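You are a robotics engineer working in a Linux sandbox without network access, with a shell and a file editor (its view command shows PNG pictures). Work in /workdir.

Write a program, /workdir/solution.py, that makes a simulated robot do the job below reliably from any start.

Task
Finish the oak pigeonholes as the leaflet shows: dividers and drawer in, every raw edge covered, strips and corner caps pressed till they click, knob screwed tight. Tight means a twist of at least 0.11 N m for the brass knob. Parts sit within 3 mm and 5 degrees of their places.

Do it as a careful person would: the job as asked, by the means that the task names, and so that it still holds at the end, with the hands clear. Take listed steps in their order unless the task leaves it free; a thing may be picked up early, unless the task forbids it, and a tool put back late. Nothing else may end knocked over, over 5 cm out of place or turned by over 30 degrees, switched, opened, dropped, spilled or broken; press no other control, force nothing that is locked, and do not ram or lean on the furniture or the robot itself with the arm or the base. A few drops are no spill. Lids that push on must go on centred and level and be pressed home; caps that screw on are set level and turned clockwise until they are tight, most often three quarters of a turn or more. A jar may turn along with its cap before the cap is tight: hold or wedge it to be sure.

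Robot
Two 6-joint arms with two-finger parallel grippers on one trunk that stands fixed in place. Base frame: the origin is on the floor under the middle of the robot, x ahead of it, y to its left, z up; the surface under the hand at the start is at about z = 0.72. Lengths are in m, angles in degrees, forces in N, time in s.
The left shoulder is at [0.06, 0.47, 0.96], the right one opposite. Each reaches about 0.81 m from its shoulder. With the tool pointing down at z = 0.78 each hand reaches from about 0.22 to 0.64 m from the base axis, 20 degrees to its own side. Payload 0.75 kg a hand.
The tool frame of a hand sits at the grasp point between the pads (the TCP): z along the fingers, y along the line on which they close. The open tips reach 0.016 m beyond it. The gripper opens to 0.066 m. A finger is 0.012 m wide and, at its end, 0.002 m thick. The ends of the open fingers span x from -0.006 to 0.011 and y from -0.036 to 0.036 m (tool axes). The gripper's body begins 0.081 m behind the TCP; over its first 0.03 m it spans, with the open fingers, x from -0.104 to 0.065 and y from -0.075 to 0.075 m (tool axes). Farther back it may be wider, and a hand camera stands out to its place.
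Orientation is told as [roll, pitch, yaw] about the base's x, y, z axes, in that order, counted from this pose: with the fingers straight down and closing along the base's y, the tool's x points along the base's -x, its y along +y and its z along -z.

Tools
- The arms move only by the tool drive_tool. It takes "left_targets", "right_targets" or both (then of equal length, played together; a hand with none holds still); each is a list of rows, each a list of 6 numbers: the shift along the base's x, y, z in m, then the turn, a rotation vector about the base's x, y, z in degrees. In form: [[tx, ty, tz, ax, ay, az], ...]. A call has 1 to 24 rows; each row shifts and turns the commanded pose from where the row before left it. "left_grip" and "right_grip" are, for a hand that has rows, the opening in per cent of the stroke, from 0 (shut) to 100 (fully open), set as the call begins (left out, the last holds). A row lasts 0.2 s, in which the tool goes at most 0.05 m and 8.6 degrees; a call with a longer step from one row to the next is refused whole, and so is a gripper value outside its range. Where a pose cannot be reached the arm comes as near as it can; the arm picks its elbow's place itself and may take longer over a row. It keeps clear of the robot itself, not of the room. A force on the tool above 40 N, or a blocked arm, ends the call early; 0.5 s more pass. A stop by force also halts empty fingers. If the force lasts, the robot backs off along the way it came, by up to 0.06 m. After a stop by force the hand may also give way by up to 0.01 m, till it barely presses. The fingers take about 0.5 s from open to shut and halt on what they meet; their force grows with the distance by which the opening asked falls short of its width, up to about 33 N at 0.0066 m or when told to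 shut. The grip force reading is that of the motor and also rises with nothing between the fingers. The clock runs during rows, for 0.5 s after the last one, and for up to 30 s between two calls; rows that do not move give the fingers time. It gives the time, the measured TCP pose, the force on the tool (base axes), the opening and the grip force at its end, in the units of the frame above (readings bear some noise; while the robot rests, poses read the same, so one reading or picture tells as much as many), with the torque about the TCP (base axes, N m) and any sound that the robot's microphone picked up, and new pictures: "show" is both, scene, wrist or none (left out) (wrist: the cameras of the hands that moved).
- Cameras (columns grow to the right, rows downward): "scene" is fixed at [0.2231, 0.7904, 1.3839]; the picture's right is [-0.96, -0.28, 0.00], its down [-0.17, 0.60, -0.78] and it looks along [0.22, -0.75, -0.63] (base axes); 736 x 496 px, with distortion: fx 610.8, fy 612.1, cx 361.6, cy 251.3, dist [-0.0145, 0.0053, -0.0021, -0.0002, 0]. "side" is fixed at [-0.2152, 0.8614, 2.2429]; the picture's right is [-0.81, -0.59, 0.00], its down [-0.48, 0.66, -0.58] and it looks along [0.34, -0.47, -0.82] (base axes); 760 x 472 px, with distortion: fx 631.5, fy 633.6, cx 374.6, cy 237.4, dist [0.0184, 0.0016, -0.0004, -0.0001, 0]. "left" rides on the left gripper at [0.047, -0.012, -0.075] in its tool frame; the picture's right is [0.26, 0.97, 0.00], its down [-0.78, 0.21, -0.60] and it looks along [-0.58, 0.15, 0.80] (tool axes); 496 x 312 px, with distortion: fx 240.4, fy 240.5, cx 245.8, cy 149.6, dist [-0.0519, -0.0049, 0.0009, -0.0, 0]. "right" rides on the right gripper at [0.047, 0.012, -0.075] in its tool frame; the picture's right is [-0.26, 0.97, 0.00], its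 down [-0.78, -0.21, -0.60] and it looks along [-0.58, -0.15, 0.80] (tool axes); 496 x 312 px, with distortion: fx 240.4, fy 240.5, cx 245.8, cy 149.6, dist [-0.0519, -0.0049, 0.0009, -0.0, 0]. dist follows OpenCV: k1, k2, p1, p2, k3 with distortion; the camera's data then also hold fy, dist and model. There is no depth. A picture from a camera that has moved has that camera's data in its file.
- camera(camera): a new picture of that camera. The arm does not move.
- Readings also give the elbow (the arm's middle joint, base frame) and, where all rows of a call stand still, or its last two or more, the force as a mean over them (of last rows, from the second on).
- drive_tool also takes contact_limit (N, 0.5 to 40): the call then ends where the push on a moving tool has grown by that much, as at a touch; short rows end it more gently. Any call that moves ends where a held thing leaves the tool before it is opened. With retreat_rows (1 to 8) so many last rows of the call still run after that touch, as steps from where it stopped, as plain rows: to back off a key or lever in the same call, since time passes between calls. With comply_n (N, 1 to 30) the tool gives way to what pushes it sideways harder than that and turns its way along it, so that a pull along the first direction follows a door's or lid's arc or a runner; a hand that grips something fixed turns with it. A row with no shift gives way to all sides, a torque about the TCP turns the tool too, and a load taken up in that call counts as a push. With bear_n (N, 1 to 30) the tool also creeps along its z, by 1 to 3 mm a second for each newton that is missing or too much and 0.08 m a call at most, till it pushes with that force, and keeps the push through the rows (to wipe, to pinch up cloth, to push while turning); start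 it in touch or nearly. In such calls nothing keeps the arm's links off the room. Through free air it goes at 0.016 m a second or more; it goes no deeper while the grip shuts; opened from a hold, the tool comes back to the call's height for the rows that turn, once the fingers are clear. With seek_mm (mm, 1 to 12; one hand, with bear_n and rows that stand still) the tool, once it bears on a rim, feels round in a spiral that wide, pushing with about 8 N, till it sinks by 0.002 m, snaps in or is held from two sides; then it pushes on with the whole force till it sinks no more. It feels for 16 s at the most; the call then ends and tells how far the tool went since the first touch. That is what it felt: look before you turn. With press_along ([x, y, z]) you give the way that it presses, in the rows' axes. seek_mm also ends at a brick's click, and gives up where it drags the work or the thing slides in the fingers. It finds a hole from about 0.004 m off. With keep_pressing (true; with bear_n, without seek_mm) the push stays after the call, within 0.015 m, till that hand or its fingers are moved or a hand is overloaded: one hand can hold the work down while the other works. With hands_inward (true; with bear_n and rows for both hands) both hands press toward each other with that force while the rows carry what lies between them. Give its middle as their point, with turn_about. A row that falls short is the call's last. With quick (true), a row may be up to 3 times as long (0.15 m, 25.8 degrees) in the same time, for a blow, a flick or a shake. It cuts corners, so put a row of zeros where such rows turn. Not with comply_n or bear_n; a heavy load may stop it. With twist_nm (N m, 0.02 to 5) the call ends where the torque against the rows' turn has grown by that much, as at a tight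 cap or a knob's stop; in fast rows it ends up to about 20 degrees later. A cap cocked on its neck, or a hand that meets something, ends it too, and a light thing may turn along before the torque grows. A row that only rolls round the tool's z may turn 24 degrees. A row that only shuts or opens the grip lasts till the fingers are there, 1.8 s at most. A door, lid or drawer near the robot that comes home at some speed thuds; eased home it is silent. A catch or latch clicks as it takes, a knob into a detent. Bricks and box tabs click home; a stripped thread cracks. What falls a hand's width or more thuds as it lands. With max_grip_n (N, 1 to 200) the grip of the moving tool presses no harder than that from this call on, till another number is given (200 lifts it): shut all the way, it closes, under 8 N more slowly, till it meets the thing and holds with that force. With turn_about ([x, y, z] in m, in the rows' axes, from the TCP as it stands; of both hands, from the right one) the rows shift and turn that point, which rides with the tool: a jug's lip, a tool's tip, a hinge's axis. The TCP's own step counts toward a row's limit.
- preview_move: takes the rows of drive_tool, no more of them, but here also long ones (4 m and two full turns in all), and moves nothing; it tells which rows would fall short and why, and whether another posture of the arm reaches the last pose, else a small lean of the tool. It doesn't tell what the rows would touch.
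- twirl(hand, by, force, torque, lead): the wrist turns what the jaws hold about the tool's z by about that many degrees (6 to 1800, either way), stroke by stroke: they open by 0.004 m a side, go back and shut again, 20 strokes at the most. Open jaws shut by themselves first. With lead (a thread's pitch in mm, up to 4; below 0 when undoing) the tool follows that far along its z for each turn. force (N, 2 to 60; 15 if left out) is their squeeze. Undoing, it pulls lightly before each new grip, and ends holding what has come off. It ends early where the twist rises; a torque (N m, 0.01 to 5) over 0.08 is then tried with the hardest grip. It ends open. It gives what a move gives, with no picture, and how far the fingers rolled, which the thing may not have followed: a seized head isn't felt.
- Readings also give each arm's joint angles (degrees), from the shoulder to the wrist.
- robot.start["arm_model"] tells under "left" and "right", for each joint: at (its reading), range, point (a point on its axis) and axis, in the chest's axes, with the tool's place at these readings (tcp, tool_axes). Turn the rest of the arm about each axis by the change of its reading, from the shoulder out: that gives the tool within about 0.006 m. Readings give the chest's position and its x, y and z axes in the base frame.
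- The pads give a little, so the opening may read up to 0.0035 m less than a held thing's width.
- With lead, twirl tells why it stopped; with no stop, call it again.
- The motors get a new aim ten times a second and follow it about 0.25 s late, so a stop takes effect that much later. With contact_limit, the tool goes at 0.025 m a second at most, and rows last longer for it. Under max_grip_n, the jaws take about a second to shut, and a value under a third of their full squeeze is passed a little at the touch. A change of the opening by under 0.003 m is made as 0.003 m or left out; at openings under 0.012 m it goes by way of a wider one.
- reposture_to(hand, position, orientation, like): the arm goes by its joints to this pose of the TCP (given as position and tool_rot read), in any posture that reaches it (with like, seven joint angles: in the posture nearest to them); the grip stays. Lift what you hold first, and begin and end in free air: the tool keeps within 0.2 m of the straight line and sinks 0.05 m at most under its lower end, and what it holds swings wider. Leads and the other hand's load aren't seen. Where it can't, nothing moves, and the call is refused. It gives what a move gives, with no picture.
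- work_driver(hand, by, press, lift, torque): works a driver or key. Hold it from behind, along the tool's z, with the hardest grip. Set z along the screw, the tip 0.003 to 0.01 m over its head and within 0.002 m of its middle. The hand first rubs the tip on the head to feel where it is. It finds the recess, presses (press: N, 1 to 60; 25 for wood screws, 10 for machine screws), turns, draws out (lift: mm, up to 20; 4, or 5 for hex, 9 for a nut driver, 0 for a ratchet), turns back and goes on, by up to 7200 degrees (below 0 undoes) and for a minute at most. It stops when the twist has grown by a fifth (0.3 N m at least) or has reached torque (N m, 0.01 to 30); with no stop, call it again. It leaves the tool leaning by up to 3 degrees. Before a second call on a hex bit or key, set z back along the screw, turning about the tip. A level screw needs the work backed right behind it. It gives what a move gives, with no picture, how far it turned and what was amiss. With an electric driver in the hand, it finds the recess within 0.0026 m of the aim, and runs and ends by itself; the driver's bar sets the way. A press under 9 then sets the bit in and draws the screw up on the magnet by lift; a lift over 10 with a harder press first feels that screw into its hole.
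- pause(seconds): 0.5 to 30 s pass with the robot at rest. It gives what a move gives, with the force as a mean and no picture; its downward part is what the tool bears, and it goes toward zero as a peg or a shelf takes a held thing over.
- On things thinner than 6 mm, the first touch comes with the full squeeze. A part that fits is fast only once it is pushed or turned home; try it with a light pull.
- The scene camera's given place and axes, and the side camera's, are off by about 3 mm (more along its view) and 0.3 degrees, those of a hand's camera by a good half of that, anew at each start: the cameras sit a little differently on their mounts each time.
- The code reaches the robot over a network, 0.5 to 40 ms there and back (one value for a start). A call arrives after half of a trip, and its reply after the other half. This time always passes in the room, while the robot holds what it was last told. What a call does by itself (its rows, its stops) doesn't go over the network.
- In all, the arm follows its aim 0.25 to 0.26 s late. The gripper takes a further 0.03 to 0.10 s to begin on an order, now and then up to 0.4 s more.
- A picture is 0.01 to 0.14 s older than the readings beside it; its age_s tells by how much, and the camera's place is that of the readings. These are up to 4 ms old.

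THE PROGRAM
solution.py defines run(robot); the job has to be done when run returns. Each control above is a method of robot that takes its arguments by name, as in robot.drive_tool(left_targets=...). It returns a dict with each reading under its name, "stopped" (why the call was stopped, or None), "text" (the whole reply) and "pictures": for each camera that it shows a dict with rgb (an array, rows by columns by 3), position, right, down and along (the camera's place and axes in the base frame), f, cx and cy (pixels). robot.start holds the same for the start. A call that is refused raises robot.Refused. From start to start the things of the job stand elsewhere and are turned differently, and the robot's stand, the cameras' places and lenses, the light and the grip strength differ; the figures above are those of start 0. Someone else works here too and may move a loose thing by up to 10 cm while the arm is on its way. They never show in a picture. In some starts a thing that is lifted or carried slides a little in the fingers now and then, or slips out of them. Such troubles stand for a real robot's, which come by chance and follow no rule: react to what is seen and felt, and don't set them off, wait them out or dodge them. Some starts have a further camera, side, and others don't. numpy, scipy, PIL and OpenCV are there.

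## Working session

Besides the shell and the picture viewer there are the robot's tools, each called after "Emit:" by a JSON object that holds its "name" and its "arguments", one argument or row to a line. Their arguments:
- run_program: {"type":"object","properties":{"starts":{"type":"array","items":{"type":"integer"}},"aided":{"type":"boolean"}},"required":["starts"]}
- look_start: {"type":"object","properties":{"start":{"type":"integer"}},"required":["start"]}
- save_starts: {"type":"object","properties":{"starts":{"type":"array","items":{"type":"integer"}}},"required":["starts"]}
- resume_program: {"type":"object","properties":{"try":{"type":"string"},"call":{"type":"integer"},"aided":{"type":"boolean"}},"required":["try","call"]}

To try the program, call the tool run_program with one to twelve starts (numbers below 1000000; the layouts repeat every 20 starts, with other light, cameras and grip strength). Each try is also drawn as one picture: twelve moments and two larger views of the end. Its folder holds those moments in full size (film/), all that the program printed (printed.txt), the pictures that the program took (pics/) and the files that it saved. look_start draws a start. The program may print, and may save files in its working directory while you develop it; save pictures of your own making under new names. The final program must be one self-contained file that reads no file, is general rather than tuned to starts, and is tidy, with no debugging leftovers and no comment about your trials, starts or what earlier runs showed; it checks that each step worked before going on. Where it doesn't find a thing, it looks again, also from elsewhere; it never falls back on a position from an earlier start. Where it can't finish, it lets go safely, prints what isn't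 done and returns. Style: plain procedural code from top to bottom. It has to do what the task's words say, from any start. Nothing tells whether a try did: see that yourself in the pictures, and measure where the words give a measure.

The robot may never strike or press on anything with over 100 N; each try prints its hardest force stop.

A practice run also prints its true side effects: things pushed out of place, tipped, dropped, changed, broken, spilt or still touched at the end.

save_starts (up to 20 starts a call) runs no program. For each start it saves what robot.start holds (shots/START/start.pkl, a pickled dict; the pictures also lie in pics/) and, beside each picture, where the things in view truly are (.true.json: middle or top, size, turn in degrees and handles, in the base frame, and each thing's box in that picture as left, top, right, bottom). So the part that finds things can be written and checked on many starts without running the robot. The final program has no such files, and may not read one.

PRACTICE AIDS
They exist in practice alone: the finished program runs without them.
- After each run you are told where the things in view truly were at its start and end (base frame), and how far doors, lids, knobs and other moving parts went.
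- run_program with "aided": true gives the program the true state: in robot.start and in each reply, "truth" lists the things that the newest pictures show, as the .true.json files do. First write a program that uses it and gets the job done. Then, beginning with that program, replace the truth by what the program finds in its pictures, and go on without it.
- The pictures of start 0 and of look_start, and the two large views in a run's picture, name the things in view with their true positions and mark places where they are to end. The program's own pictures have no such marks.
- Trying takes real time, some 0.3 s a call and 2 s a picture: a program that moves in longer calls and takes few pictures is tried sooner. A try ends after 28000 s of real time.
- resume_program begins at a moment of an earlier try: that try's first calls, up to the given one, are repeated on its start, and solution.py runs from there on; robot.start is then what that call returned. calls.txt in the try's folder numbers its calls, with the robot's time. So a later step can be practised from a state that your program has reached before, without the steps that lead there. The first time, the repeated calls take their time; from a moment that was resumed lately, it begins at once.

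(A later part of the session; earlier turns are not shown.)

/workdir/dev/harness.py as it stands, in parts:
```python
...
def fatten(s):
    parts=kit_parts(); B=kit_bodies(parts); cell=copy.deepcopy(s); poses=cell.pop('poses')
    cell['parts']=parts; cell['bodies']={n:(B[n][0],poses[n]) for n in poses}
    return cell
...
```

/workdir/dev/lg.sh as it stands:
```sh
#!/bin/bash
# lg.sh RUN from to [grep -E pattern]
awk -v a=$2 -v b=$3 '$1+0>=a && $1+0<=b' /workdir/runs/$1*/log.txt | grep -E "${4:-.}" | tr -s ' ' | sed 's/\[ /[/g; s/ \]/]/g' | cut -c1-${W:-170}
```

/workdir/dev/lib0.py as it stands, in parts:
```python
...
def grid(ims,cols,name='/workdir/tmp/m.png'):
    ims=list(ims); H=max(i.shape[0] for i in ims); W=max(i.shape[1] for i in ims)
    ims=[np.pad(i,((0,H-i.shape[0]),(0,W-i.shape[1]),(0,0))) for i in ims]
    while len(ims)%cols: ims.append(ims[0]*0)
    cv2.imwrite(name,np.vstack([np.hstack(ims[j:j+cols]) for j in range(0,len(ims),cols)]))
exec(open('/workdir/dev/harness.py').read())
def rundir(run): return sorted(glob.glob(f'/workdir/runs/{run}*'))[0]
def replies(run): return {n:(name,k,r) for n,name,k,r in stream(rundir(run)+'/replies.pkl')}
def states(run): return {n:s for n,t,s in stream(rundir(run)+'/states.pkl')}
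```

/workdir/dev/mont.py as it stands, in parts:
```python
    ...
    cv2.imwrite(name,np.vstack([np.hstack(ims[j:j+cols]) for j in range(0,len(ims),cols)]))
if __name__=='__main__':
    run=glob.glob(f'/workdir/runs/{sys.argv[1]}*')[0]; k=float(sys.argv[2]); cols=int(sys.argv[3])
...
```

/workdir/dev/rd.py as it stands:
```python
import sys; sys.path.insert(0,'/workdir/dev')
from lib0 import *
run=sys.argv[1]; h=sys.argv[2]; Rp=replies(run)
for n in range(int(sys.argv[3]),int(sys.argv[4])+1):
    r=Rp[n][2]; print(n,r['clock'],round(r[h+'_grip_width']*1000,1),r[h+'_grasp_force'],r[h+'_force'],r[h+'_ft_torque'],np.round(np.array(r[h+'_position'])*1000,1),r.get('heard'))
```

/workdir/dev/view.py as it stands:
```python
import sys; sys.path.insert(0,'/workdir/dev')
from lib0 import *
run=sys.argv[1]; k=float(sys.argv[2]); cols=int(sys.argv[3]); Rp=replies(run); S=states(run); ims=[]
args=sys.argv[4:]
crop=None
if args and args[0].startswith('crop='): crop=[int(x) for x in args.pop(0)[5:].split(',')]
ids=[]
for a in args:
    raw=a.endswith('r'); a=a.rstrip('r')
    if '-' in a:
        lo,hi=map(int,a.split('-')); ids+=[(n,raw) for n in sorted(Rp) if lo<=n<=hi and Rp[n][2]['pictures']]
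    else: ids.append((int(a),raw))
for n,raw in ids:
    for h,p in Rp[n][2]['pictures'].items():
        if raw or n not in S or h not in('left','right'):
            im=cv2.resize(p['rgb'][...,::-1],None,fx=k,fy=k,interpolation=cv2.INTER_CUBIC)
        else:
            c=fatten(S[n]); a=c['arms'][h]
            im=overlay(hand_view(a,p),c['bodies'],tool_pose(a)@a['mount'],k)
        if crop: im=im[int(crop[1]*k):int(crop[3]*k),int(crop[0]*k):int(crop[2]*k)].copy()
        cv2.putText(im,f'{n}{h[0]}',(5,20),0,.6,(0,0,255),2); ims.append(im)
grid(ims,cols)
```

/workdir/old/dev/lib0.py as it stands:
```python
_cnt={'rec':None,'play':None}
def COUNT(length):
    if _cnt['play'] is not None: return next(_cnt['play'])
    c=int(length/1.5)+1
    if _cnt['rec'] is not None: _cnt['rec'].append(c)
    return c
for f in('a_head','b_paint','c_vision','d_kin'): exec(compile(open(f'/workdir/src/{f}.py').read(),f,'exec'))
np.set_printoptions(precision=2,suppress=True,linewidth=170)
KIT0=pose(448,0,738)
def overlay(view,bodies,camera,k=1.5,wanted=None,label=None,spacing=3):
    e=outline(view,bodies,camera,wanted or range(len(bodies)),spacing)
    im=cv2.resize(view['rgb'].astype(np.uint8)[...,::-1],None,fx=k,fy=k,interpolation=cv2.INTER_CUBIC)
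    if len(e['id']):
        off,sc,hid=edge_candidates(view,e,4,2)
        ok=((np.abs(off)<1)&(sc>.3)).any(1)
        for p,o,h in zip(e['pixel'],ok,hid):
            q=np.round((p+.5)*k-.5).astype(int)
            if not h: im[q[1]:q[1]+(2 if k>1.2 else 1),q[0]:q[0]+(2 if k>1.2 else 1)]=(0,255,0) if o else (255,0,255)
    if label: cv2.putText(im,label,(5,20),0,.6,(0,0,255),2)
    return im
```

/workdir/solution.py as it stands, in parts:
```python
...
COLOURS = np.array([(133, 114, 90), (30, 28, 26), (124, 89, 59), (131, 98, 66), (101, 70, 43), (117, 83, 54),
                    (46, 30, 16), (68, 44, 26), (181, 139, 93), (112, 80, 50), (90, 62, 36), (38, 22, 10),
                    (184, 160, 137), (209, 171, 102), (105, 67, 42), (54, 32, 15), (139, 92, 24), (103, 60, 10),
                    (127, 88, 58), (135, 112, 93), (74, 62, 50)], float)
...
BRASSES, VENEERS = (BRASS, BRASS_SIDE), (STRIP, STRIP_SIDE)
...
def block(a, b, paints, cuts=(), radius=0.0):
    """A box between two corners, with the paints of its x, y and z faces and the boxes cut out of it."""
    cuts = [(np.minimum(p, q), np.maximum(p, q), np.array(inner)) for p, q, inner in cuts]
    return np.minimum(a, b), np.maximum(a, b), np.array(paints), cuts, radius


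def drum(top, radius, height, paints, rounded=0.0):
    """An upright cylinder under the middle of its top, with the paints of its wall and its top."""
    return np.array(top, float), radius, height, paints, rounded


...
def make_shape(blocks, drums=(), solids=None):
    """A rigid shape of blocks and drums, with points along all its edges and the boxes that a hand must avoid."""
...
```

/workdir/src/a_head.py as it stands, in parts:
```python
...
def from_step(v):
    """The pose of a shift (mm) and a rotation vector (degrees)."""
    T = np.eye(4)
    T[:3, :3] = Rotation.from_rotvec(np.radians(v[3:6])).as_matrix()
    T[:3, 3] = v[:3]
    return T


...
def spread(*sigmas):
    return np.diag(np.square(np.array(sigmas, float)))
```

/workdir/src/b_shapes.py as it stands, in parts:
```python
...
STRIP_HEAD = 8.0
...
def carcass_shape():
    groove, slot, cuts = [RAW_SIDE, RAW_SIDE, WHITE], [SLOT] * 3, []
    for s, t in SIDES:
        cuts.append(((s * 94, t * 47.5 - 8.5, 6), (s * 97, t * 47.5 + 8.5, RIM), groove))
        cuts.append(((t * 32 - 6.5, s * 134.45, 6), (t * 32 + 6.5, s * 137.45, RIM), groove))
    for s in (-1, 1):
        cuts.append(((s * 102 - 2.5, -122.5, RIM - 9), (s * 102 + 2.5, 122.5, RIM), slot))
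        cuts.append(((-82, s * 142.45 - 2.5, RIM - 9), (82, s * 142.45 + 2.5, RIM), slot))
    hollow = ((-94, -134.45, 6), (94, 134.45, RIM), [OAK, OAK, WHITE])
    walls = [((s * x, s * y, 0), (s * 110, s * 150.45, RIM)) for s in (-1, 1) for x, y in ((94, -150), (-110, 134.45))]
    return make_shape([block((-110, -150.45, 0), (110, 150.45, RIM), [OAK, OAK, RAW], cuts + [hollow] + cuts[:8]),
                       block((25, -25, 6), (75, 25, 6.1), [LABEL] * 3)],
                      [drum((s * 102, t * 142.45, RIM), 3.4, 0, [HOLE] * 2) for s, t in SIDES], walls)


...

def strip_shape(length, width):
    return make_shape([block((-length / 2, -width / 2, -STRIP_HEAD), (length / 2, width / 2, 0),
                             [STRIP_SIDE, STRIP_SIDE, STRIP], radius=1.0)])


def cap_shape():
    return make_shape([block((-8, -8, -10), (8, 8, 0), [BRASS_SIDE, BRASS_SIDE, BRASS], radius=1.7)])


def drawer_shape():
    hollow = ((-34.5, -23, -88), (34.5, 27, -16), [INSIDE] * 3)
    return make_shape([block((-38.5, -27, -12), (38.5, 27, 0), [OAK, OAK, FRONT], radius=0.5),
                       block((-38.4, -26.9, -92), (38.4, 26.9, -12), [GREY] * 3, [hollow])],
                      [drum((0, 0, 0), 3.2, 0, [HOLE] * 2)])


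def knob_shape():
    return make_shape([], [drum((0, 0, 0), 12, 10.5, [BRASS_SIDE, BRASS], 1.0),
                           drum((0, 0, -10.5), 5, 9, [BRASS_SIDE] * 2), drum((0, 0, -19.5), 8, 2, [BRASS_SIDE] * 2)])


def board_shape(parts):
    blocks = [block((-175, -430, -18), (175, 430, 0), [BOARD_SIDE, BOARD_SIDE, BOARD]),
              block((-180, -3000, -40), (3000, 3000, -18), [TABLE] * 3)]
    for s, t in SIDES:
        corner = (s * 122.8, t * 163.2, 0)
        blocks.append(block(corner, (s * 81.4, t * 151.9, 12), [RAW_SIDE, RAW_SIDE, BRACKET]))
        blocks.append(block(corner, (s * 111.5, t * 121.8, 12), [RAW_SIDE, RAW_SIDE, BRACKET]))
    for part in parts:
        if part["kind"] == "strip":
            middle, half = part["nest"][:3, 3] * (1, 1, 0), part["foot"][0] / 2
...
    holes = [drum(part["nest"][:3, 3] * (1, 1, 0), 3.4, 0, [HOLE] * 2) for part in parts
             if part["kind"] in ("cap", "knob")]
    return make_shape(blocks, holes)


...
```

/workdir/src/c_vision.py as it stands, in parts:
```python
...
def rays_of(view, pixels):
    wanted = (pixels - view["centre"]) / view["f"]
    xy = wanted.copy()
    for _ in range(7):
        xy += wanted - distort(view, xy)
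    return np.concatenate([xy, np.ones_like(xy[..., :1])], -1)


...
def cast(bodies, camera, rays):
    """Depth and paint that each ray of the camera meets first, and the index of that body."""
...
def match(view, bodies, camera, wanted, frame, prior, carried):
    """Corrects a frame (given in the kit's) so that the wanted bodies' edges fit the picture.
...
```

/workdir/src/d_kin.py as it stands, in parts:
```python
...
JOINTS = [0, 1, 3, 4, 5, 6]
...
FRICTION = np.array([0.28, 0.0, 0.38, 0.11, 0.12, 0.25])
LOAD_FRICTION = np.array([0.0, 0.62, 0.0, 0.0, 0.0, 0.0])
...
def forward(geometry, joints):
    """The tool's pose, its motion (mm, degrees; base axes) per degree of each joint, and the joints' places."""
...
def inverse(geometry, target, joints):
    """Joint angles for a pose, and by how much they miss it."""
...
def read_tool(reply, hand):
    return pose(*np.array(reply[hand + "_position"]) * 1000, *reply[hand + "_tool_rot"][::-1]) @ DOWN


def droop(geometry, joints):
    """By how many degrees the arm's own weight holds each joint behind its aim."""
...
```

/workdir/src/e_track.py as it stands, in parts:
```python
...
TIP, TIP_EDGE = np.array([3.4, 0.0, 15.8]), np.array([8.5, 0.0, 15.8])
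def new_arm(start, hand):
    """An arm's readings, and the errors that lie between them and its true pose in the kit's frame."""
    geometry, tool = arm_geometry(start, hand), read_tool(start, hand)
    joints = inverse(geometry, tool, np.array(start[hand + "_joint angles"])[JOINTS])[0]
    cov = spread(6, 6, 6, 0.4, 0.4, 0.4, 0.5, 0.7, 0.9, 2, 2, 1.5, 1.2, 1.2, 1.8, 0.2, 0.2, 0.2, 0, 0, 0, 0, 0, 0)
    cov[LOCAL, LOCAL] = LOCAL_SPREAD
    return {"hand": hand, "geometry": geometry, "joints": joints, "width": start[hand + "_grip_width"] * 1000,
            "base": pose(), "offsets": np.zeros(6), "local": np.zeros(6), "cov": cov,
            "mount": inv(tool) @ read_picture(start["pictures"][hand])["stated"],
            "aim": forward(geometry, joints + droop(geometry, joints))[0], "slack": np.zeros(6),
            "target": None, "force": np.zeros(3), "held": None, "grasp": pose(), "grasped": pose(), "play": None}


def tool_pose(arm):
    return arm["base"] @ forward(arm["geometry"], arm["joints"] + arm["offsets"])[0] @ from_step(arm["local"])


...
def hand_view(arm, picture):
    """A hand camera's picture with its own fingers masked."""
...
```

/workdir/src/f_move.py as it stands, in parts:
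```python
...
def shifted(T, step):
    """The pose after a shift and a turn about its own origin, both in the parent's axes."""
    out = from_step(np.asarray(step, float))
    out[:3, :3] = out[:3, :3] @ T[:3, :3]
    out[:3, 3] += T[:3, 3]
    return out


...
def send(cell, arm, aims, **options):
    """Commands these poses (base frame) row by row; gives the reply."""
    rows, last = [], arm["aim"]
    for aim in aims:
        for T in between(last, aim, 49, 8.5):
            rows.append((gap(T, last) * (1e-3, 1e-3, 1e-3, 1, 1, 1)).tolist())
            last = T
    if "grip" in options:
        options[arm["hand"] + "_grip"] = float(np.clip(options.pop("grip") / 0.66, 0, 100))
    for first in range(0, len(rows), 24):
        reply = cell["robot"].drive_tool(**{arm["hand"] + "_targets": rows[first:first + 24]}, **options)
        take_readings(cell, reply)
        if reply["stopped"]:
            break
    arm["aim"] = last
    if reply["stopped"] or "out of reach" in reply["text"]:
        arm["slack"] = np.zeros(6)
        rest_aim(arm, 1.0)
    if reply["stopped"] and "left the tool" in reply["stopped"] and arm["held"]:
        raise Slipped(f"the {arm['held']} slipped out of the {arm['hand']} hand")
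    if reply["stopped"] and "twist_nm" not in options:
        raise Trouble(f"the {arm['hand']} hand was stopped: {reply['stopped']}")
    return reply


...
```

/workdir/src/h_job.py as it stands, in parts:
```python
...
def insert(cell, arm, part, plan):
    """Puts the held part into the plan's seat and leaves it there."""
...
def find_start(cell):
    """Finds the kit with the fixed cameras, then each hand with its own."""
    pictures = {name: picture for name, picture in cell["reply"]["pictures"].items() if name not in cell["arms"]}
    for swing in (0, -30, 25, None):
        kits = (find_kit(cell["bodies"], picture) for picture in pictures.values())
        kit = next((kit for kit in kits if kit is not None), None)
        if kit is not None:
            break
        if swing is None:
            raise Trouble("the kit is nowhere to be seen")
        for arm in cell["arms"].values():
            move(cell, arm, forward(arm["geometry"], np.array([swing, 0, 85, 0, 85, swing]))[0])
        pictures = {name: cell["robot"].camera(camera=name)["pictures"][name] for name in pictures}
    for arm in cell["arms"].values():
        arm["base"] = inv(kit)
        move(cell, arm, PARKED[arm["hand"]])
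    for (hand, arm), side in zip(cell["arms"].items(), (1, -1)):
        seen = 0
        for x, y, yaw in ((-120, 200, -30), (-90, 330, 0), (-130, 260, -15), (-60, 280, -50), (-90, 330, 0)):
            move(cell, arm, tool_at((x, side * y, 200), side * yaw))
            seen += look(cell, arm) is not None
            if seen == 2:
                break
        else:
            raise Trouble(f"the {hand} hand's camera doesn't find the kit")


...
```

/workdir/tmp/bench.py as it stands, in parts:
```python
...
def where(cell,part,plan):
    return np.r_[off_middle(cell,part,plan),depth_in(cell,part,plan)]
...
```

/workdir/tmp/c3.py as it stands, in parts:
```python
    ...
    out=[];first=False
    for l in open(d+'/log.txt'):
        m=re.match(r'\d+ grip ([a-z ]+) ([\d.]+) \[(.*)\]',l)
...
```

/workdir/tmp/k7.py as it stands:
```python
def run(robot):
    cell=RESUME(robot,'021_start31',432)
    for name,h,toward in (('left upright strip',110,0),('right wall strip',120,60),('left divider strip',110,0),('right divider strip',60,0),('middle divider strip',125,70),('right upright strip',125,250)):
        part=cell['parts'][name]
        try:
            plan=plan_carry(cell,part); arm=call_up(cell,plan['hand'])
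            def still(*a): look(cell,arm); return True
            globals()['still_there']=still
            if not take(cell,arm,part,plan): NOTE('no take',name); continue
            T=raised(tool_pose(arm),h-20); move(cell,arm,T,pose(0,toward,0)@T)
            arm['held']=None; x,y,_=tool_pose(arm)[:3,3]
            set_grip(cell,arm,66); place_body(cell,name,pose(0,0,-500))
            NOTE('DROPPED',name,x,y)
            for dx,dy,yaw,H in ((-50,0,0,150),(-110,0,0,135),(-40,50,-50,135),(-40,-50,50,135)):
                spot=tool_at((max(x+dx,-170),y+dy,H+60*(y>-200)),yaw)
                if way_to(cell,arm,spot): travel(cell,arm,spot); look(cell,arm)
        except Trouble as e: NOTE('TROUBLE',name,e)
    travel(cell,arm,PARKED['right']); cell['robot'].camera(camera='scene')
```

```bash
cd /workdir; cat > tmp/f1.py <<'E'
import sys,re; sys.path.insert(0,'/workdir/dev')
from lib0 import *
import pickle
out={}
for d in sorted(glob.glob('runs/034*')):
    run=d.split('/')[1]; Rp=replies(run); S=states(run); s0=S[min(S)]
    mv={(int(l.split()[0]),l.split()[2]) for l in open(d+'/log.txt') if re.match(r'\d+ move',l)}
    for h in('left','right'):
        g=s0['arms'][h]['geometry']; cmd=forward(g,g['at']+droop(g,g['at']))[0]; qc=g['at']+droop(g,g['at']); last=qc.copy(); s=np.zeros(6); rows=[]
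        for n in sorted(Rp):
            name,k,r=Rp[n]
            if h+'_targets' not in k: continue
            for row in k[h+'_targets']:
                if not np.any(np.abs(row)>1e-9): continue
                cmd=shifted(cmd,np.array(row)*(1e3,1e3,1e3,1,1,1)); qc=inverse(g,cmd,qc)[0]
                t=np.abs(qc-last)>.08; s=np.where(t,np.sign(qc-last),s); last=np.where(t,qc,last)
            if r['stopped']: break
            if (n,h) in mv:
                q=inverse(g,read_tool(r,h),np.array(r[h+'_joint angles'])[JOINTS])[0]; sag=droop(g,q)
                T,J,_=forward(g,q); Jt=J[:3]+np.radians(np.cross(J[3:].T,T[:3,:3]@TIP).T)
                rows.append((n,qc-q-sag,s.copy(),sag,Jt,J))
        out[run,h]=rows
pickle.dump(out,open('tmp/fr.pkl','wb'))
E
python3 tmp/f1.py; cat > tmp/f2.py <<'E'
import sys,re; sys.path.insert(0,'/workdir/dev')
from lib0 import *
out=pickle.load(open('tmp/fr.pkl','rb'))
for trust,gain in((.6,0),(.6,.05),(.6,.1),(.6,.2),(.4,.1),(.8,.1)):
    res=[];F=[]
    for (run,h),rows in out.items():
        b=np.zeros(6); f=np.zeros(6); E=[]
        for n,o,s,sag,Jt,J in rows:
            e=o-np.linalg.solve(J,b)-(FRICTION+LOAD_FRICTION*np.abs(sag)+f)*s
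            E.append(np.linalg.norm(Jt@e)); b=b+trust*J@e; f+=gain*e*s
        res.append(np.sqrt(np.mean(np.square(E[6:])))); F.append(f)
    print(trust,gain,np.array(res),np.mean(res).round(2))
    if (trust,gain)==(.6,.05): print(np.array(F))
E
python3 tmp/f2.py
```

```text
0.6 0 [1.79 2.03 2.13 2.27 1.91 2.01 2.46 2.55 2.63 2.23 2.32 2.5  2.29 2.17 2.23 2.02] 2.22
0.6 0.05 [1.76 2.14 2.21 2.3  1.92 1.99 2.38 2.63 2.68 2.33 2.18 2.41 2.3  2.32 2.38 2.12] 2.25
[[-0.09  0.   -0.01 -0.03 -0.03  0.01]
 [-0.    0.01 -0.03 -0.11 -0.03 -0.02]
 [-0.05 -0.02  0.1  -0.02 -0.01 -0.1 ]
 [-0.06  0.01  0.08 -0.02  0.04  0.04]
 [-0.03 -0.04  0.06  0.06 -0.01  0.06]
 [ 0.02  0.03  0.03 -0.01 -0.01  0.11]
 [-0.07 -0.01  0.09 -0.04  0.07  0.03]
 [-0.15  0.02  0.01 -0.03 -0.09  0.04]
 [-0.1   0.01 -0.09 -0.06 -0.08 -0.08]
 [-0.04  0.03 -0.03  0.2  -0.03  0.26]
 [-0.09 -0.    0.24  0.04  0.06  0.02]
 [-0.09  0.07  0.02 -0.04 -0.08 -0.11]
 [-0.08 -0.   -0.01 -0.01 -0.04 -0.01]
 [ 0.01 -0.04  0.05 -0.08 -0.    0.1 ]
 [-0.06 -0.01  0.06  0.14 -0.    0.2 ]
 [ 0.01  0.09  0.12 -0.17 -0.   -0.06]]
0.6 0.1 [1.83 2.24 2.34 2.44 2.02 2.07 2.51 2.84 2.79 2.47 2.33 2.51 2.45 2.46 2.54 2.36] 2.39
0.6 0.2 [2.   2.48 2.59 2.75 2.2  2.32 2.78 3.28 3.02 2.77 2.64 2.72 2.78 2.76 2.86 2.8 ] 2.67
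0.4 0.1 [1.76 2.15 2.26 2.31 1.98 1.98 2.41 2.73 2.63 2.42 2.25 2.35 2.38 2.31 2.47 2.26] 2.29
0.8 0.1 [1.93 2.39 2.48 2.63 2.09 2.21 2.68 3.01 3.01 2.56 2.49 2.7  2.56 2.69 2.66 2.48] 2.53
```

```bash
cd /workdir; W=150 dev/lg.sh 034_start46 372 478 'PLAN|grip|rocked|pressed|held|\*\*\*|see l|CHECK|search' | cut -c1-130 | grep -v "search.* 0 0$" | head -50; python3 dev/view.py 034_start46 1.0 4 380-420; cp tmp/m.png tmp/m1.png
```

```text
376 rocked near strip 0.56 [0.15 -0.83 0.25] 5.51
380 pressed near strip 20 [0. -0.56 -0.03] 7.32
389 *** drive_tool ['heard: snap']
390 == CHECK near strip clock 643.1 real 1670 cpu 43
390 PLAN left wall strip ('right', 6.4, 0, 40, -7, 0, [265, 564]) False
392 see left wall strip [0. 0.09 -0. 0. 0. 0.08] 16 20
394 see left wall strip [-0.02 0.1 -0.02 0. 0.02 -0.13] 43 57
397 grip left wall strip 14.7 [1.27 0.33 -0.1 0.19 -0.4 -0.19]
399 *** drive_tool ['stopped in row 5 (right hand): the held thing left the tool; the commanded pose is now the measured one']
399 PLAN left wall strip ('right', 6.4, 0, 40, -7, 0, [265, 564]) False
401 see left wall strip [0.02 3.28 0.01 -0. -0.01 0.96] 13 28
403 see left wall strip [-0.08 -3.86 -0.01 -0. -0.06 2.3] 65 70
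406 grip left wall strip 13.0 [-0.29 0.15 0.07 -0.02 -0.03 0.12]
409 held [-0.02 -0.08 -0.02 -0.26 0.01 -0.19] 2 60 | far [-4.26 -0.46 -5.68 -0.19 0.36 -0.58] 27 62 
411 held [-0.01 0.01 -0.01 -0.06 0.01 -0.03] 2 59 | far [-3.83 -0.1 -5.05 0.21 -0.08 0.19] 22 57 
420 rocked left wall strip 2.15 [8.89 7.39 -1.27] 6.42
423 == CHECK staged left wall strip clock 698.6 real 1803 cpu 47
423 PLAN left wall strip ('left', 6.4, 0, 15, 0, 0, [560, 491]) True
426 see left wall strip [-0. -0.49 -0.01 -0.01 0. 0.] 37 51
428 see left wall strip [-0. -0.24 -0.01 -0. 0. -0.04] 38 48
432 grip left wall strip 13.0 [-4.01 -5.66 0.2 -0.11 -0.14 -0.46]
435 held [0.04 -0.17 0.09 0.61 0.04 1.13] 7 36 | far [0.41 0.09 1.41 0.29 0.91 0.93] 15 44 
437 held [0.01 -0.02 0.01 0.16 0.01 0.38] 4 43 | far [0.26 0.2 0.42 0.38 1.44 1.28] 30 45 SLID
446 rocked left wall strip 1.61 [1.36 1.6 0.86] 3.29
450 pressed left wall strip 20 [0.98 0.85 0.97] 8.2
477 == CHECK staged left wall strip clock 777.0 real 2004 cpu 51
477 PLAN left wall strip ('left', 6.4, 0, 0, 0, 0, [531, 532]) True
```

View /workdir/tmp/m1.png

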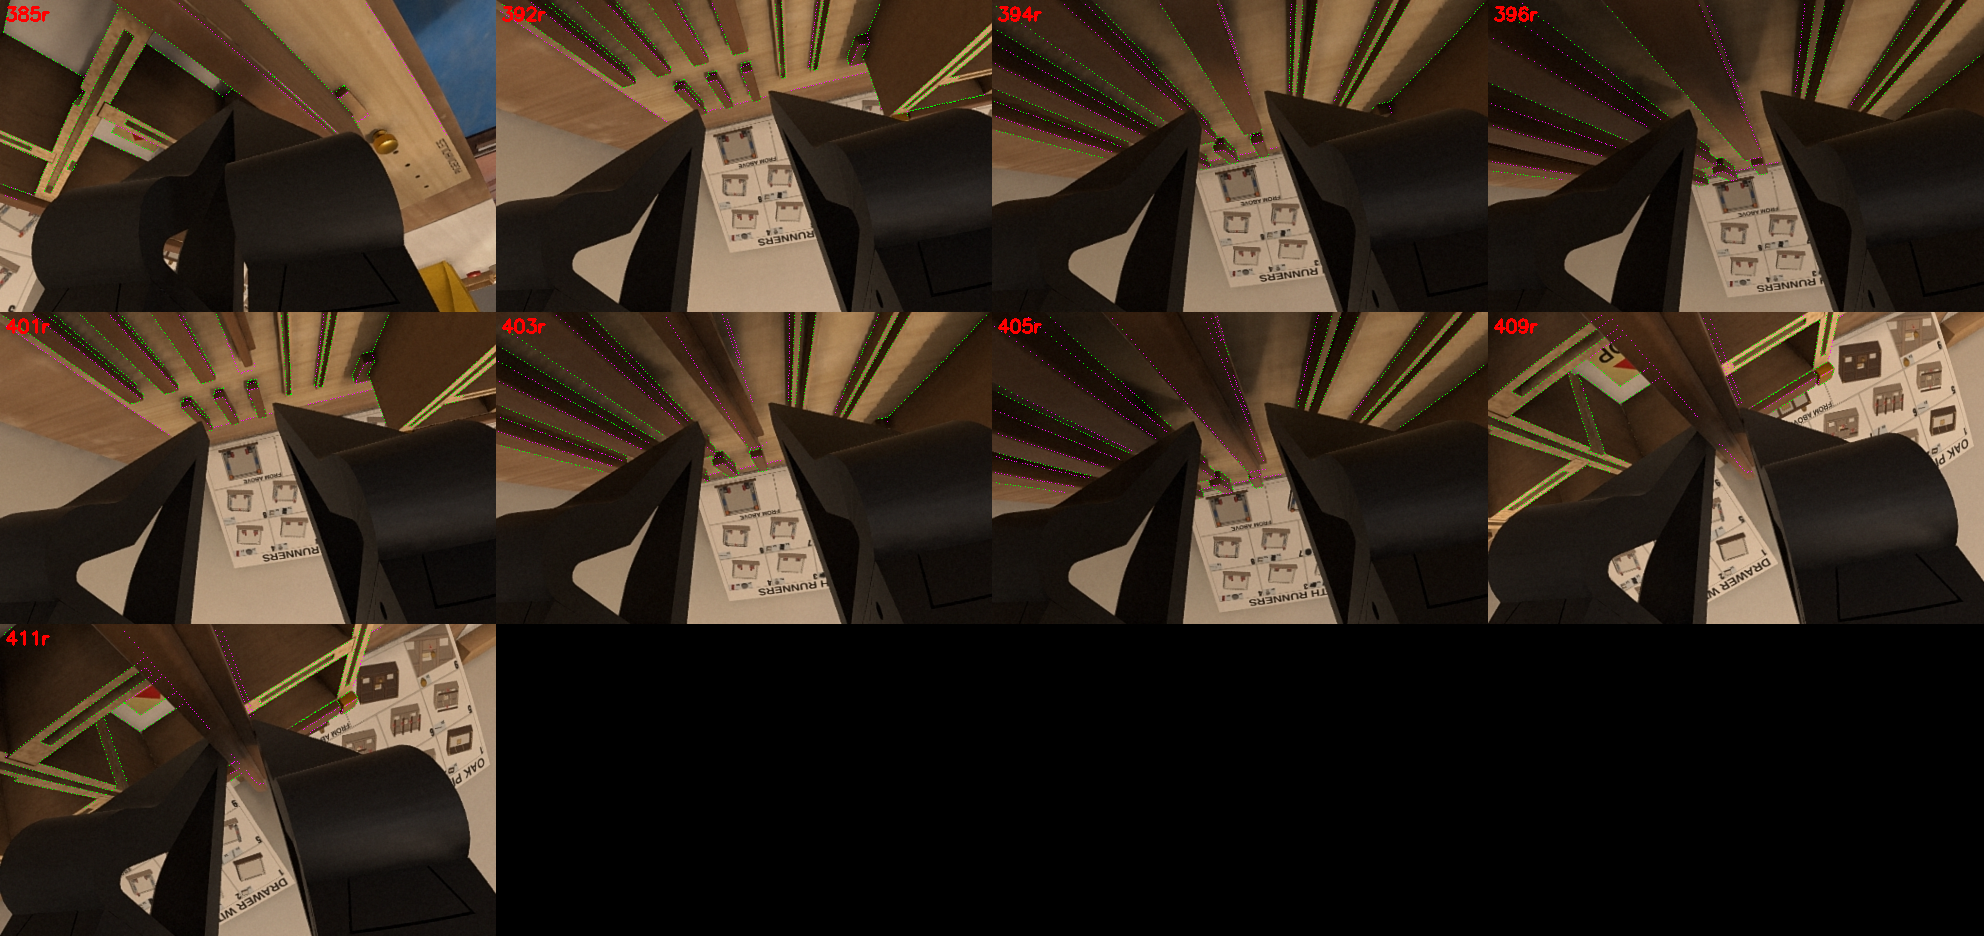

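```bash
cd /workdir; python3 dev/view.py 034_start49 1.0 3 720-740r; cp tmp/m.png tmp/m1.png; ls runs/034_start49/film; python3 dev/rd.py 034_start49 left 722 726
```

```text
00_0s.png
01_35s.png
02_89s.png
03_130s.png
04_186s.png
05_295s.png
06_409s.png
07_623s.png
08_729s.png
09_853s.png
10_1054s.png
11_1204s.png
722 1171.1 23.1 33.3 [-2.9, 2.4, 2.3] [-0.09, 0.0, -0.05] [338.1 202.4 768.4] None
723 1172.6 23.1 33.3 [-1.1, 0.7, -4.3] [-0.05, -0.04, 0.07] [338.3 203.1 786.8] None
724 1174.0 0.0 25.7 [-0.3, 0.9, -3.2] [0.01, -0.05, -0.03] [341.4 202.  909.8] None
725 1175.5 38.1 0.1 [0.5, -0.1, 2.2] [0.03, 0.03, 0.03] [338.8 204.  868.5] None
726 1176.3 38.1 0.0 [-0.1, -0.7, 1.6] [0.06, 0.05, 0.05] [338.6 204.1 868.3] None
```

View /workdir/tmp/m1.png

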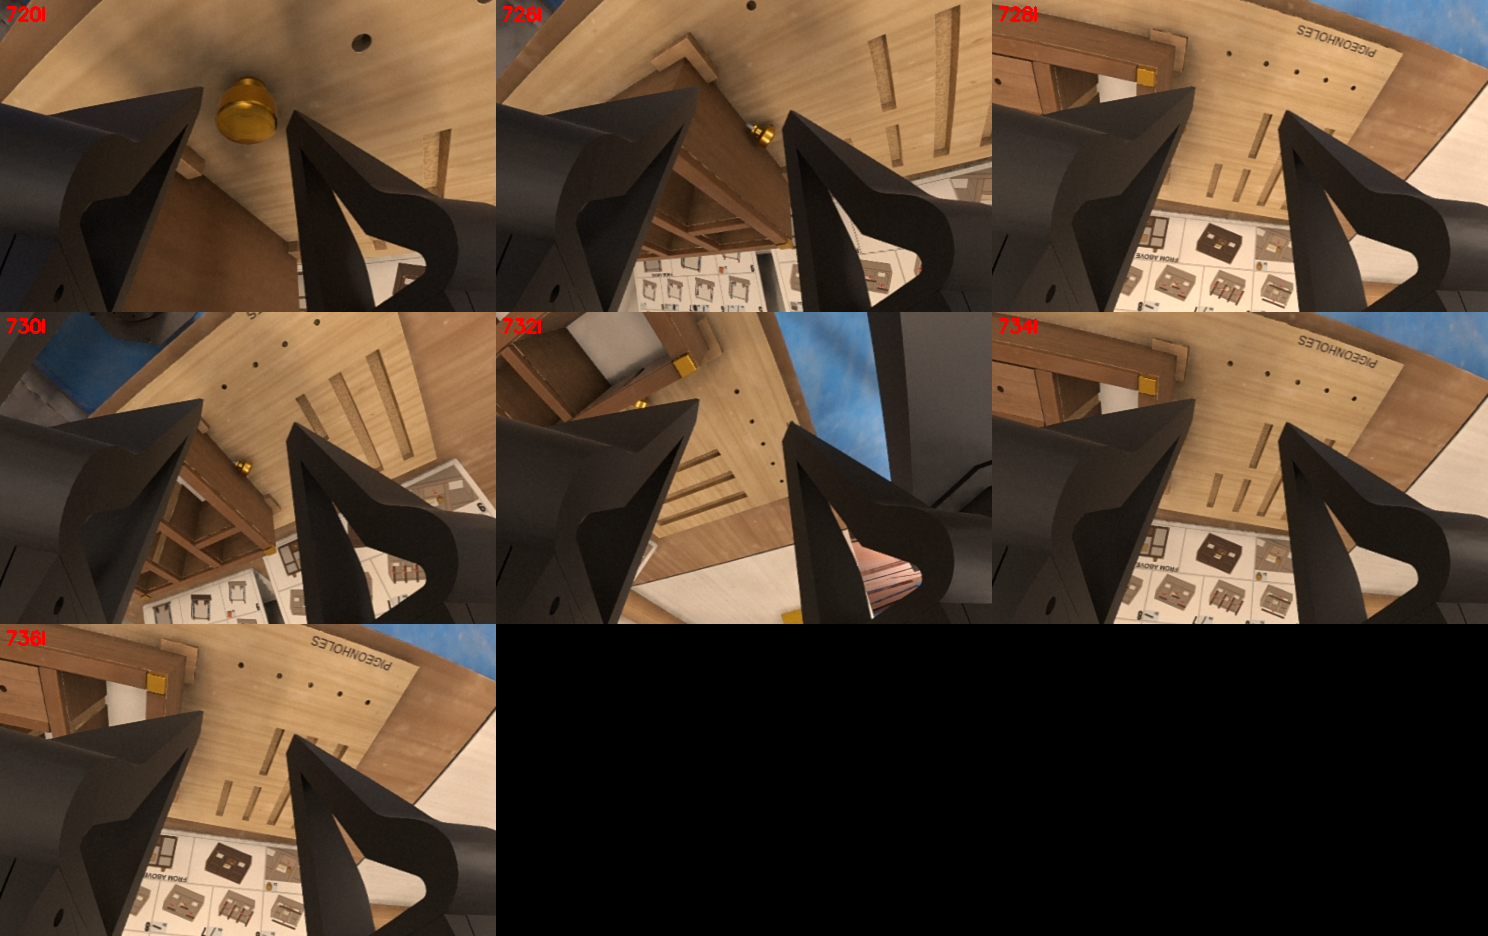

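```bash
cd /workdir; python3 - <<'E'
p='src/b_shapes.py'; s=open(p).read()
old=s[s.index('def strip_shape'):s.index('def drawer_shape')]
new='''def strip_shape(length, width):
    paints = [STRIP_SIDE, STRIP_SIDE, STRIP]
    return make_shape([block((-length / 2, -width / 2, -STRIP_HEAD), (length / 2, width / 2, 0), paints, radius=1.0),
                       block((12 - length / 2, -2, -14), (length / 2 - 12, 2, -STRIP_HEAD), paints)])


def cap_shape():
    return make_shape([block((-8, -8, -10), (8, 8, 0), [BRASS_SIDE, BRASS_SIDE, BRASS], radius=1.7)],
                      [drum((0, 0, -10), 3, 8, [BRASS_SIDE] * 2)])


'''
s=s.replace(old,new)
s=s.replace('''drum((0, 0, -10.5), 5, 9, [BRASS_SIDE] * 2), drum((0, 0, -19.5), 8, 2, [BRASS_SIDE] * 2)])''','''drum((0, 0, -10.5), 5, 9, [BRASS_SIDE] * 2), drum((0, 0, -19.5), 8, 2, [BRASS_SIDE] * 2),
                           drum((0, 0, -21.5), 2.7, 9, [GREY] * 2)])''')
old=s[s.index('            slot = (middle + (-half'):s.index('    holes = [drum(')]
new='''            for s in (-1, 1):
                for corner in ((-half - 5, s * 2.6, 0), (half + 1, -s * 5.1, 0)):
                    blocks.append(block(middle + np.multiply(corner, (s, 1, 1)), middle + (s * (half + 5), s * 5.1, 8),
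                                        [REST, REST, BOARD]))
'''
print(old)
open(p,'w').write(s)
E
cat > src/c_xfallen.py <<'E'


# ---------------------------------------------------------------- finding a part that has fallen

HUE_AXES = np.array([(0.33, 0.34, 0.33), (1.0, -1.6, 0.6), (0.0, 1.0, -1.0)]).T
HUES = np.log(COLOURS + 6) @ HUE_AXES
HUE_SPREAD = (0.35, 0.035, 0.16)
LOOKS = {"veneer": (HUES[STRIP] - (0.2, 0, -0.03), (0.45, 0.04, 0.18)),
         "brass": (HUES[BRASS], (0.7, 0.16, 0.35))}


def add_clues(view, camera, bodies, look):
    """Adds to a view how much more each pixel has this look than that of the drawing (-1 to 1)."""
    rows, columns = np.mgrid[0.5:view["size"][1]:2, 0.5:view["size"][0]:2]
    maps = cast(bodies, camera, rays_of(view, np.c_[columns.ravel(), rows.ravel()]))
    depth, drawn = (cv2.resize(one.reshape(rows.shape).astype(np.float32), view["size"], interpolation=cv2.INTER_NEAREST)
                    for one in maps[:2])
    drawn, free = drawn.astype(int), view["robot"] == 0
    hue = np.log(cv2.GaussianBlur(view["rgb"], (0, 0), 0.8) + 6) @ HUE_AXES
    plain = free & np.isin(drawn, (BOARD, RAW))
    hue -= np.median((hue - HUES[drawn])[plain], 0)
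    usual = HUES.copy()
    for paint in np.flatnonzero(np.bincount(drawn[free]) > 2500):
        usual[paint] = np.median(hue[free & (drawn == paint)], 0)
    alien = np.sum(((hue - usual[drawn]) / HUE_SPREAD) ** 2, 2)
    unlike = np.sum(((hue - LOOKS[look][0]) / LOOKS[look][1]) ** 2, 2)
    same = np.isin(drawn, (*VENEERS, FRONT) if look == "veneer" else BRASSES) | (drawn == NOTHING)
    odds = np.tanh((np.where(same, np.minimum(unlike, 8), np.minimum(alien, 11) - 1) - unlike) / 6)
    light = np.clip((hue[..., 0] - LOOKS[look][0][0]) / 0.3, -1, 1) * (unlike < 8)
    return {**view, "camera": camera, "depth": depth, "odds": (odds * free).astype(np.float32), "light": light * free}
E
cat > tmp/g1.py <<'E'
import sys; sys.path.insert(0,'/workdir/dev')
from lib0 import *
def load(run,n,gone,look,Rp={},S={}):
    if run not in Rp: Rp[run]=replies(run); S[run]=states(run)
    c=fatten(S[run][n]); h,p=list(Rp[run][n][2]['pictures'].items())[0]; a=c['arms'][h]
    v=hand_view(a,p); cam=tool_pose(a)@a['mount']; B={k:b for k,b in c['bodies'].items() if k not in gone and b[1][2,3]>-100}
    for k in range(1):
        st,_,f,sh=match(v,B,cam,list(B),cam,spread(1.5,1.5,1.5,.4,.4,.4),'camera')
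        if f>.4*sh: cam=cam@from_step(st)
    return add_clues(v,cam,B,look),B,c
if __name__=='__main__':
    ims=[]
    for run,n,gone,look in [('033',471,[],'veneer'),('033',528,[],'veneer'),('033',548,[],'veneer'),('033',542,[],'veneer'),('034_start46',401,['left wall strip'],'veneer'),('034_start45',654,['left divider strip'],'veneer'),('034_start49',726,['knob'],'brass'),('034_start42',738,['knob'],'brass')]:
        t=time.time(); v,B,c=load(run,n,gone,look); print(time.time()-t)
        ims+=[v['rgb'].astype(np.uint8)[...,::-1],cv2.applyColorMap(np.clip((v['odds']+1)*127.5,0,255).astype(np.uint8),cv2.COLORMAP_TURBO)]
    grid(ims,4)
E
python3 tmp/g1.py
```

```text
            slot = (middle + (-half - 1, -2.6, 0.5), middle + (half + 1, 2.6, 8), [REST] * 3)
            blocks.append(block(middle - (half + 5, 5.1, 0), middle + (half + 5, 5.1, 8), [REST, REST, BOARD], [slot]))

0.7669730186462402
0.4837760925292969
0.7396860122680664
0.7307202816009521
0.5294654369354248
1.092402696609497
1.0750093460083008
1.0616509914398193
```

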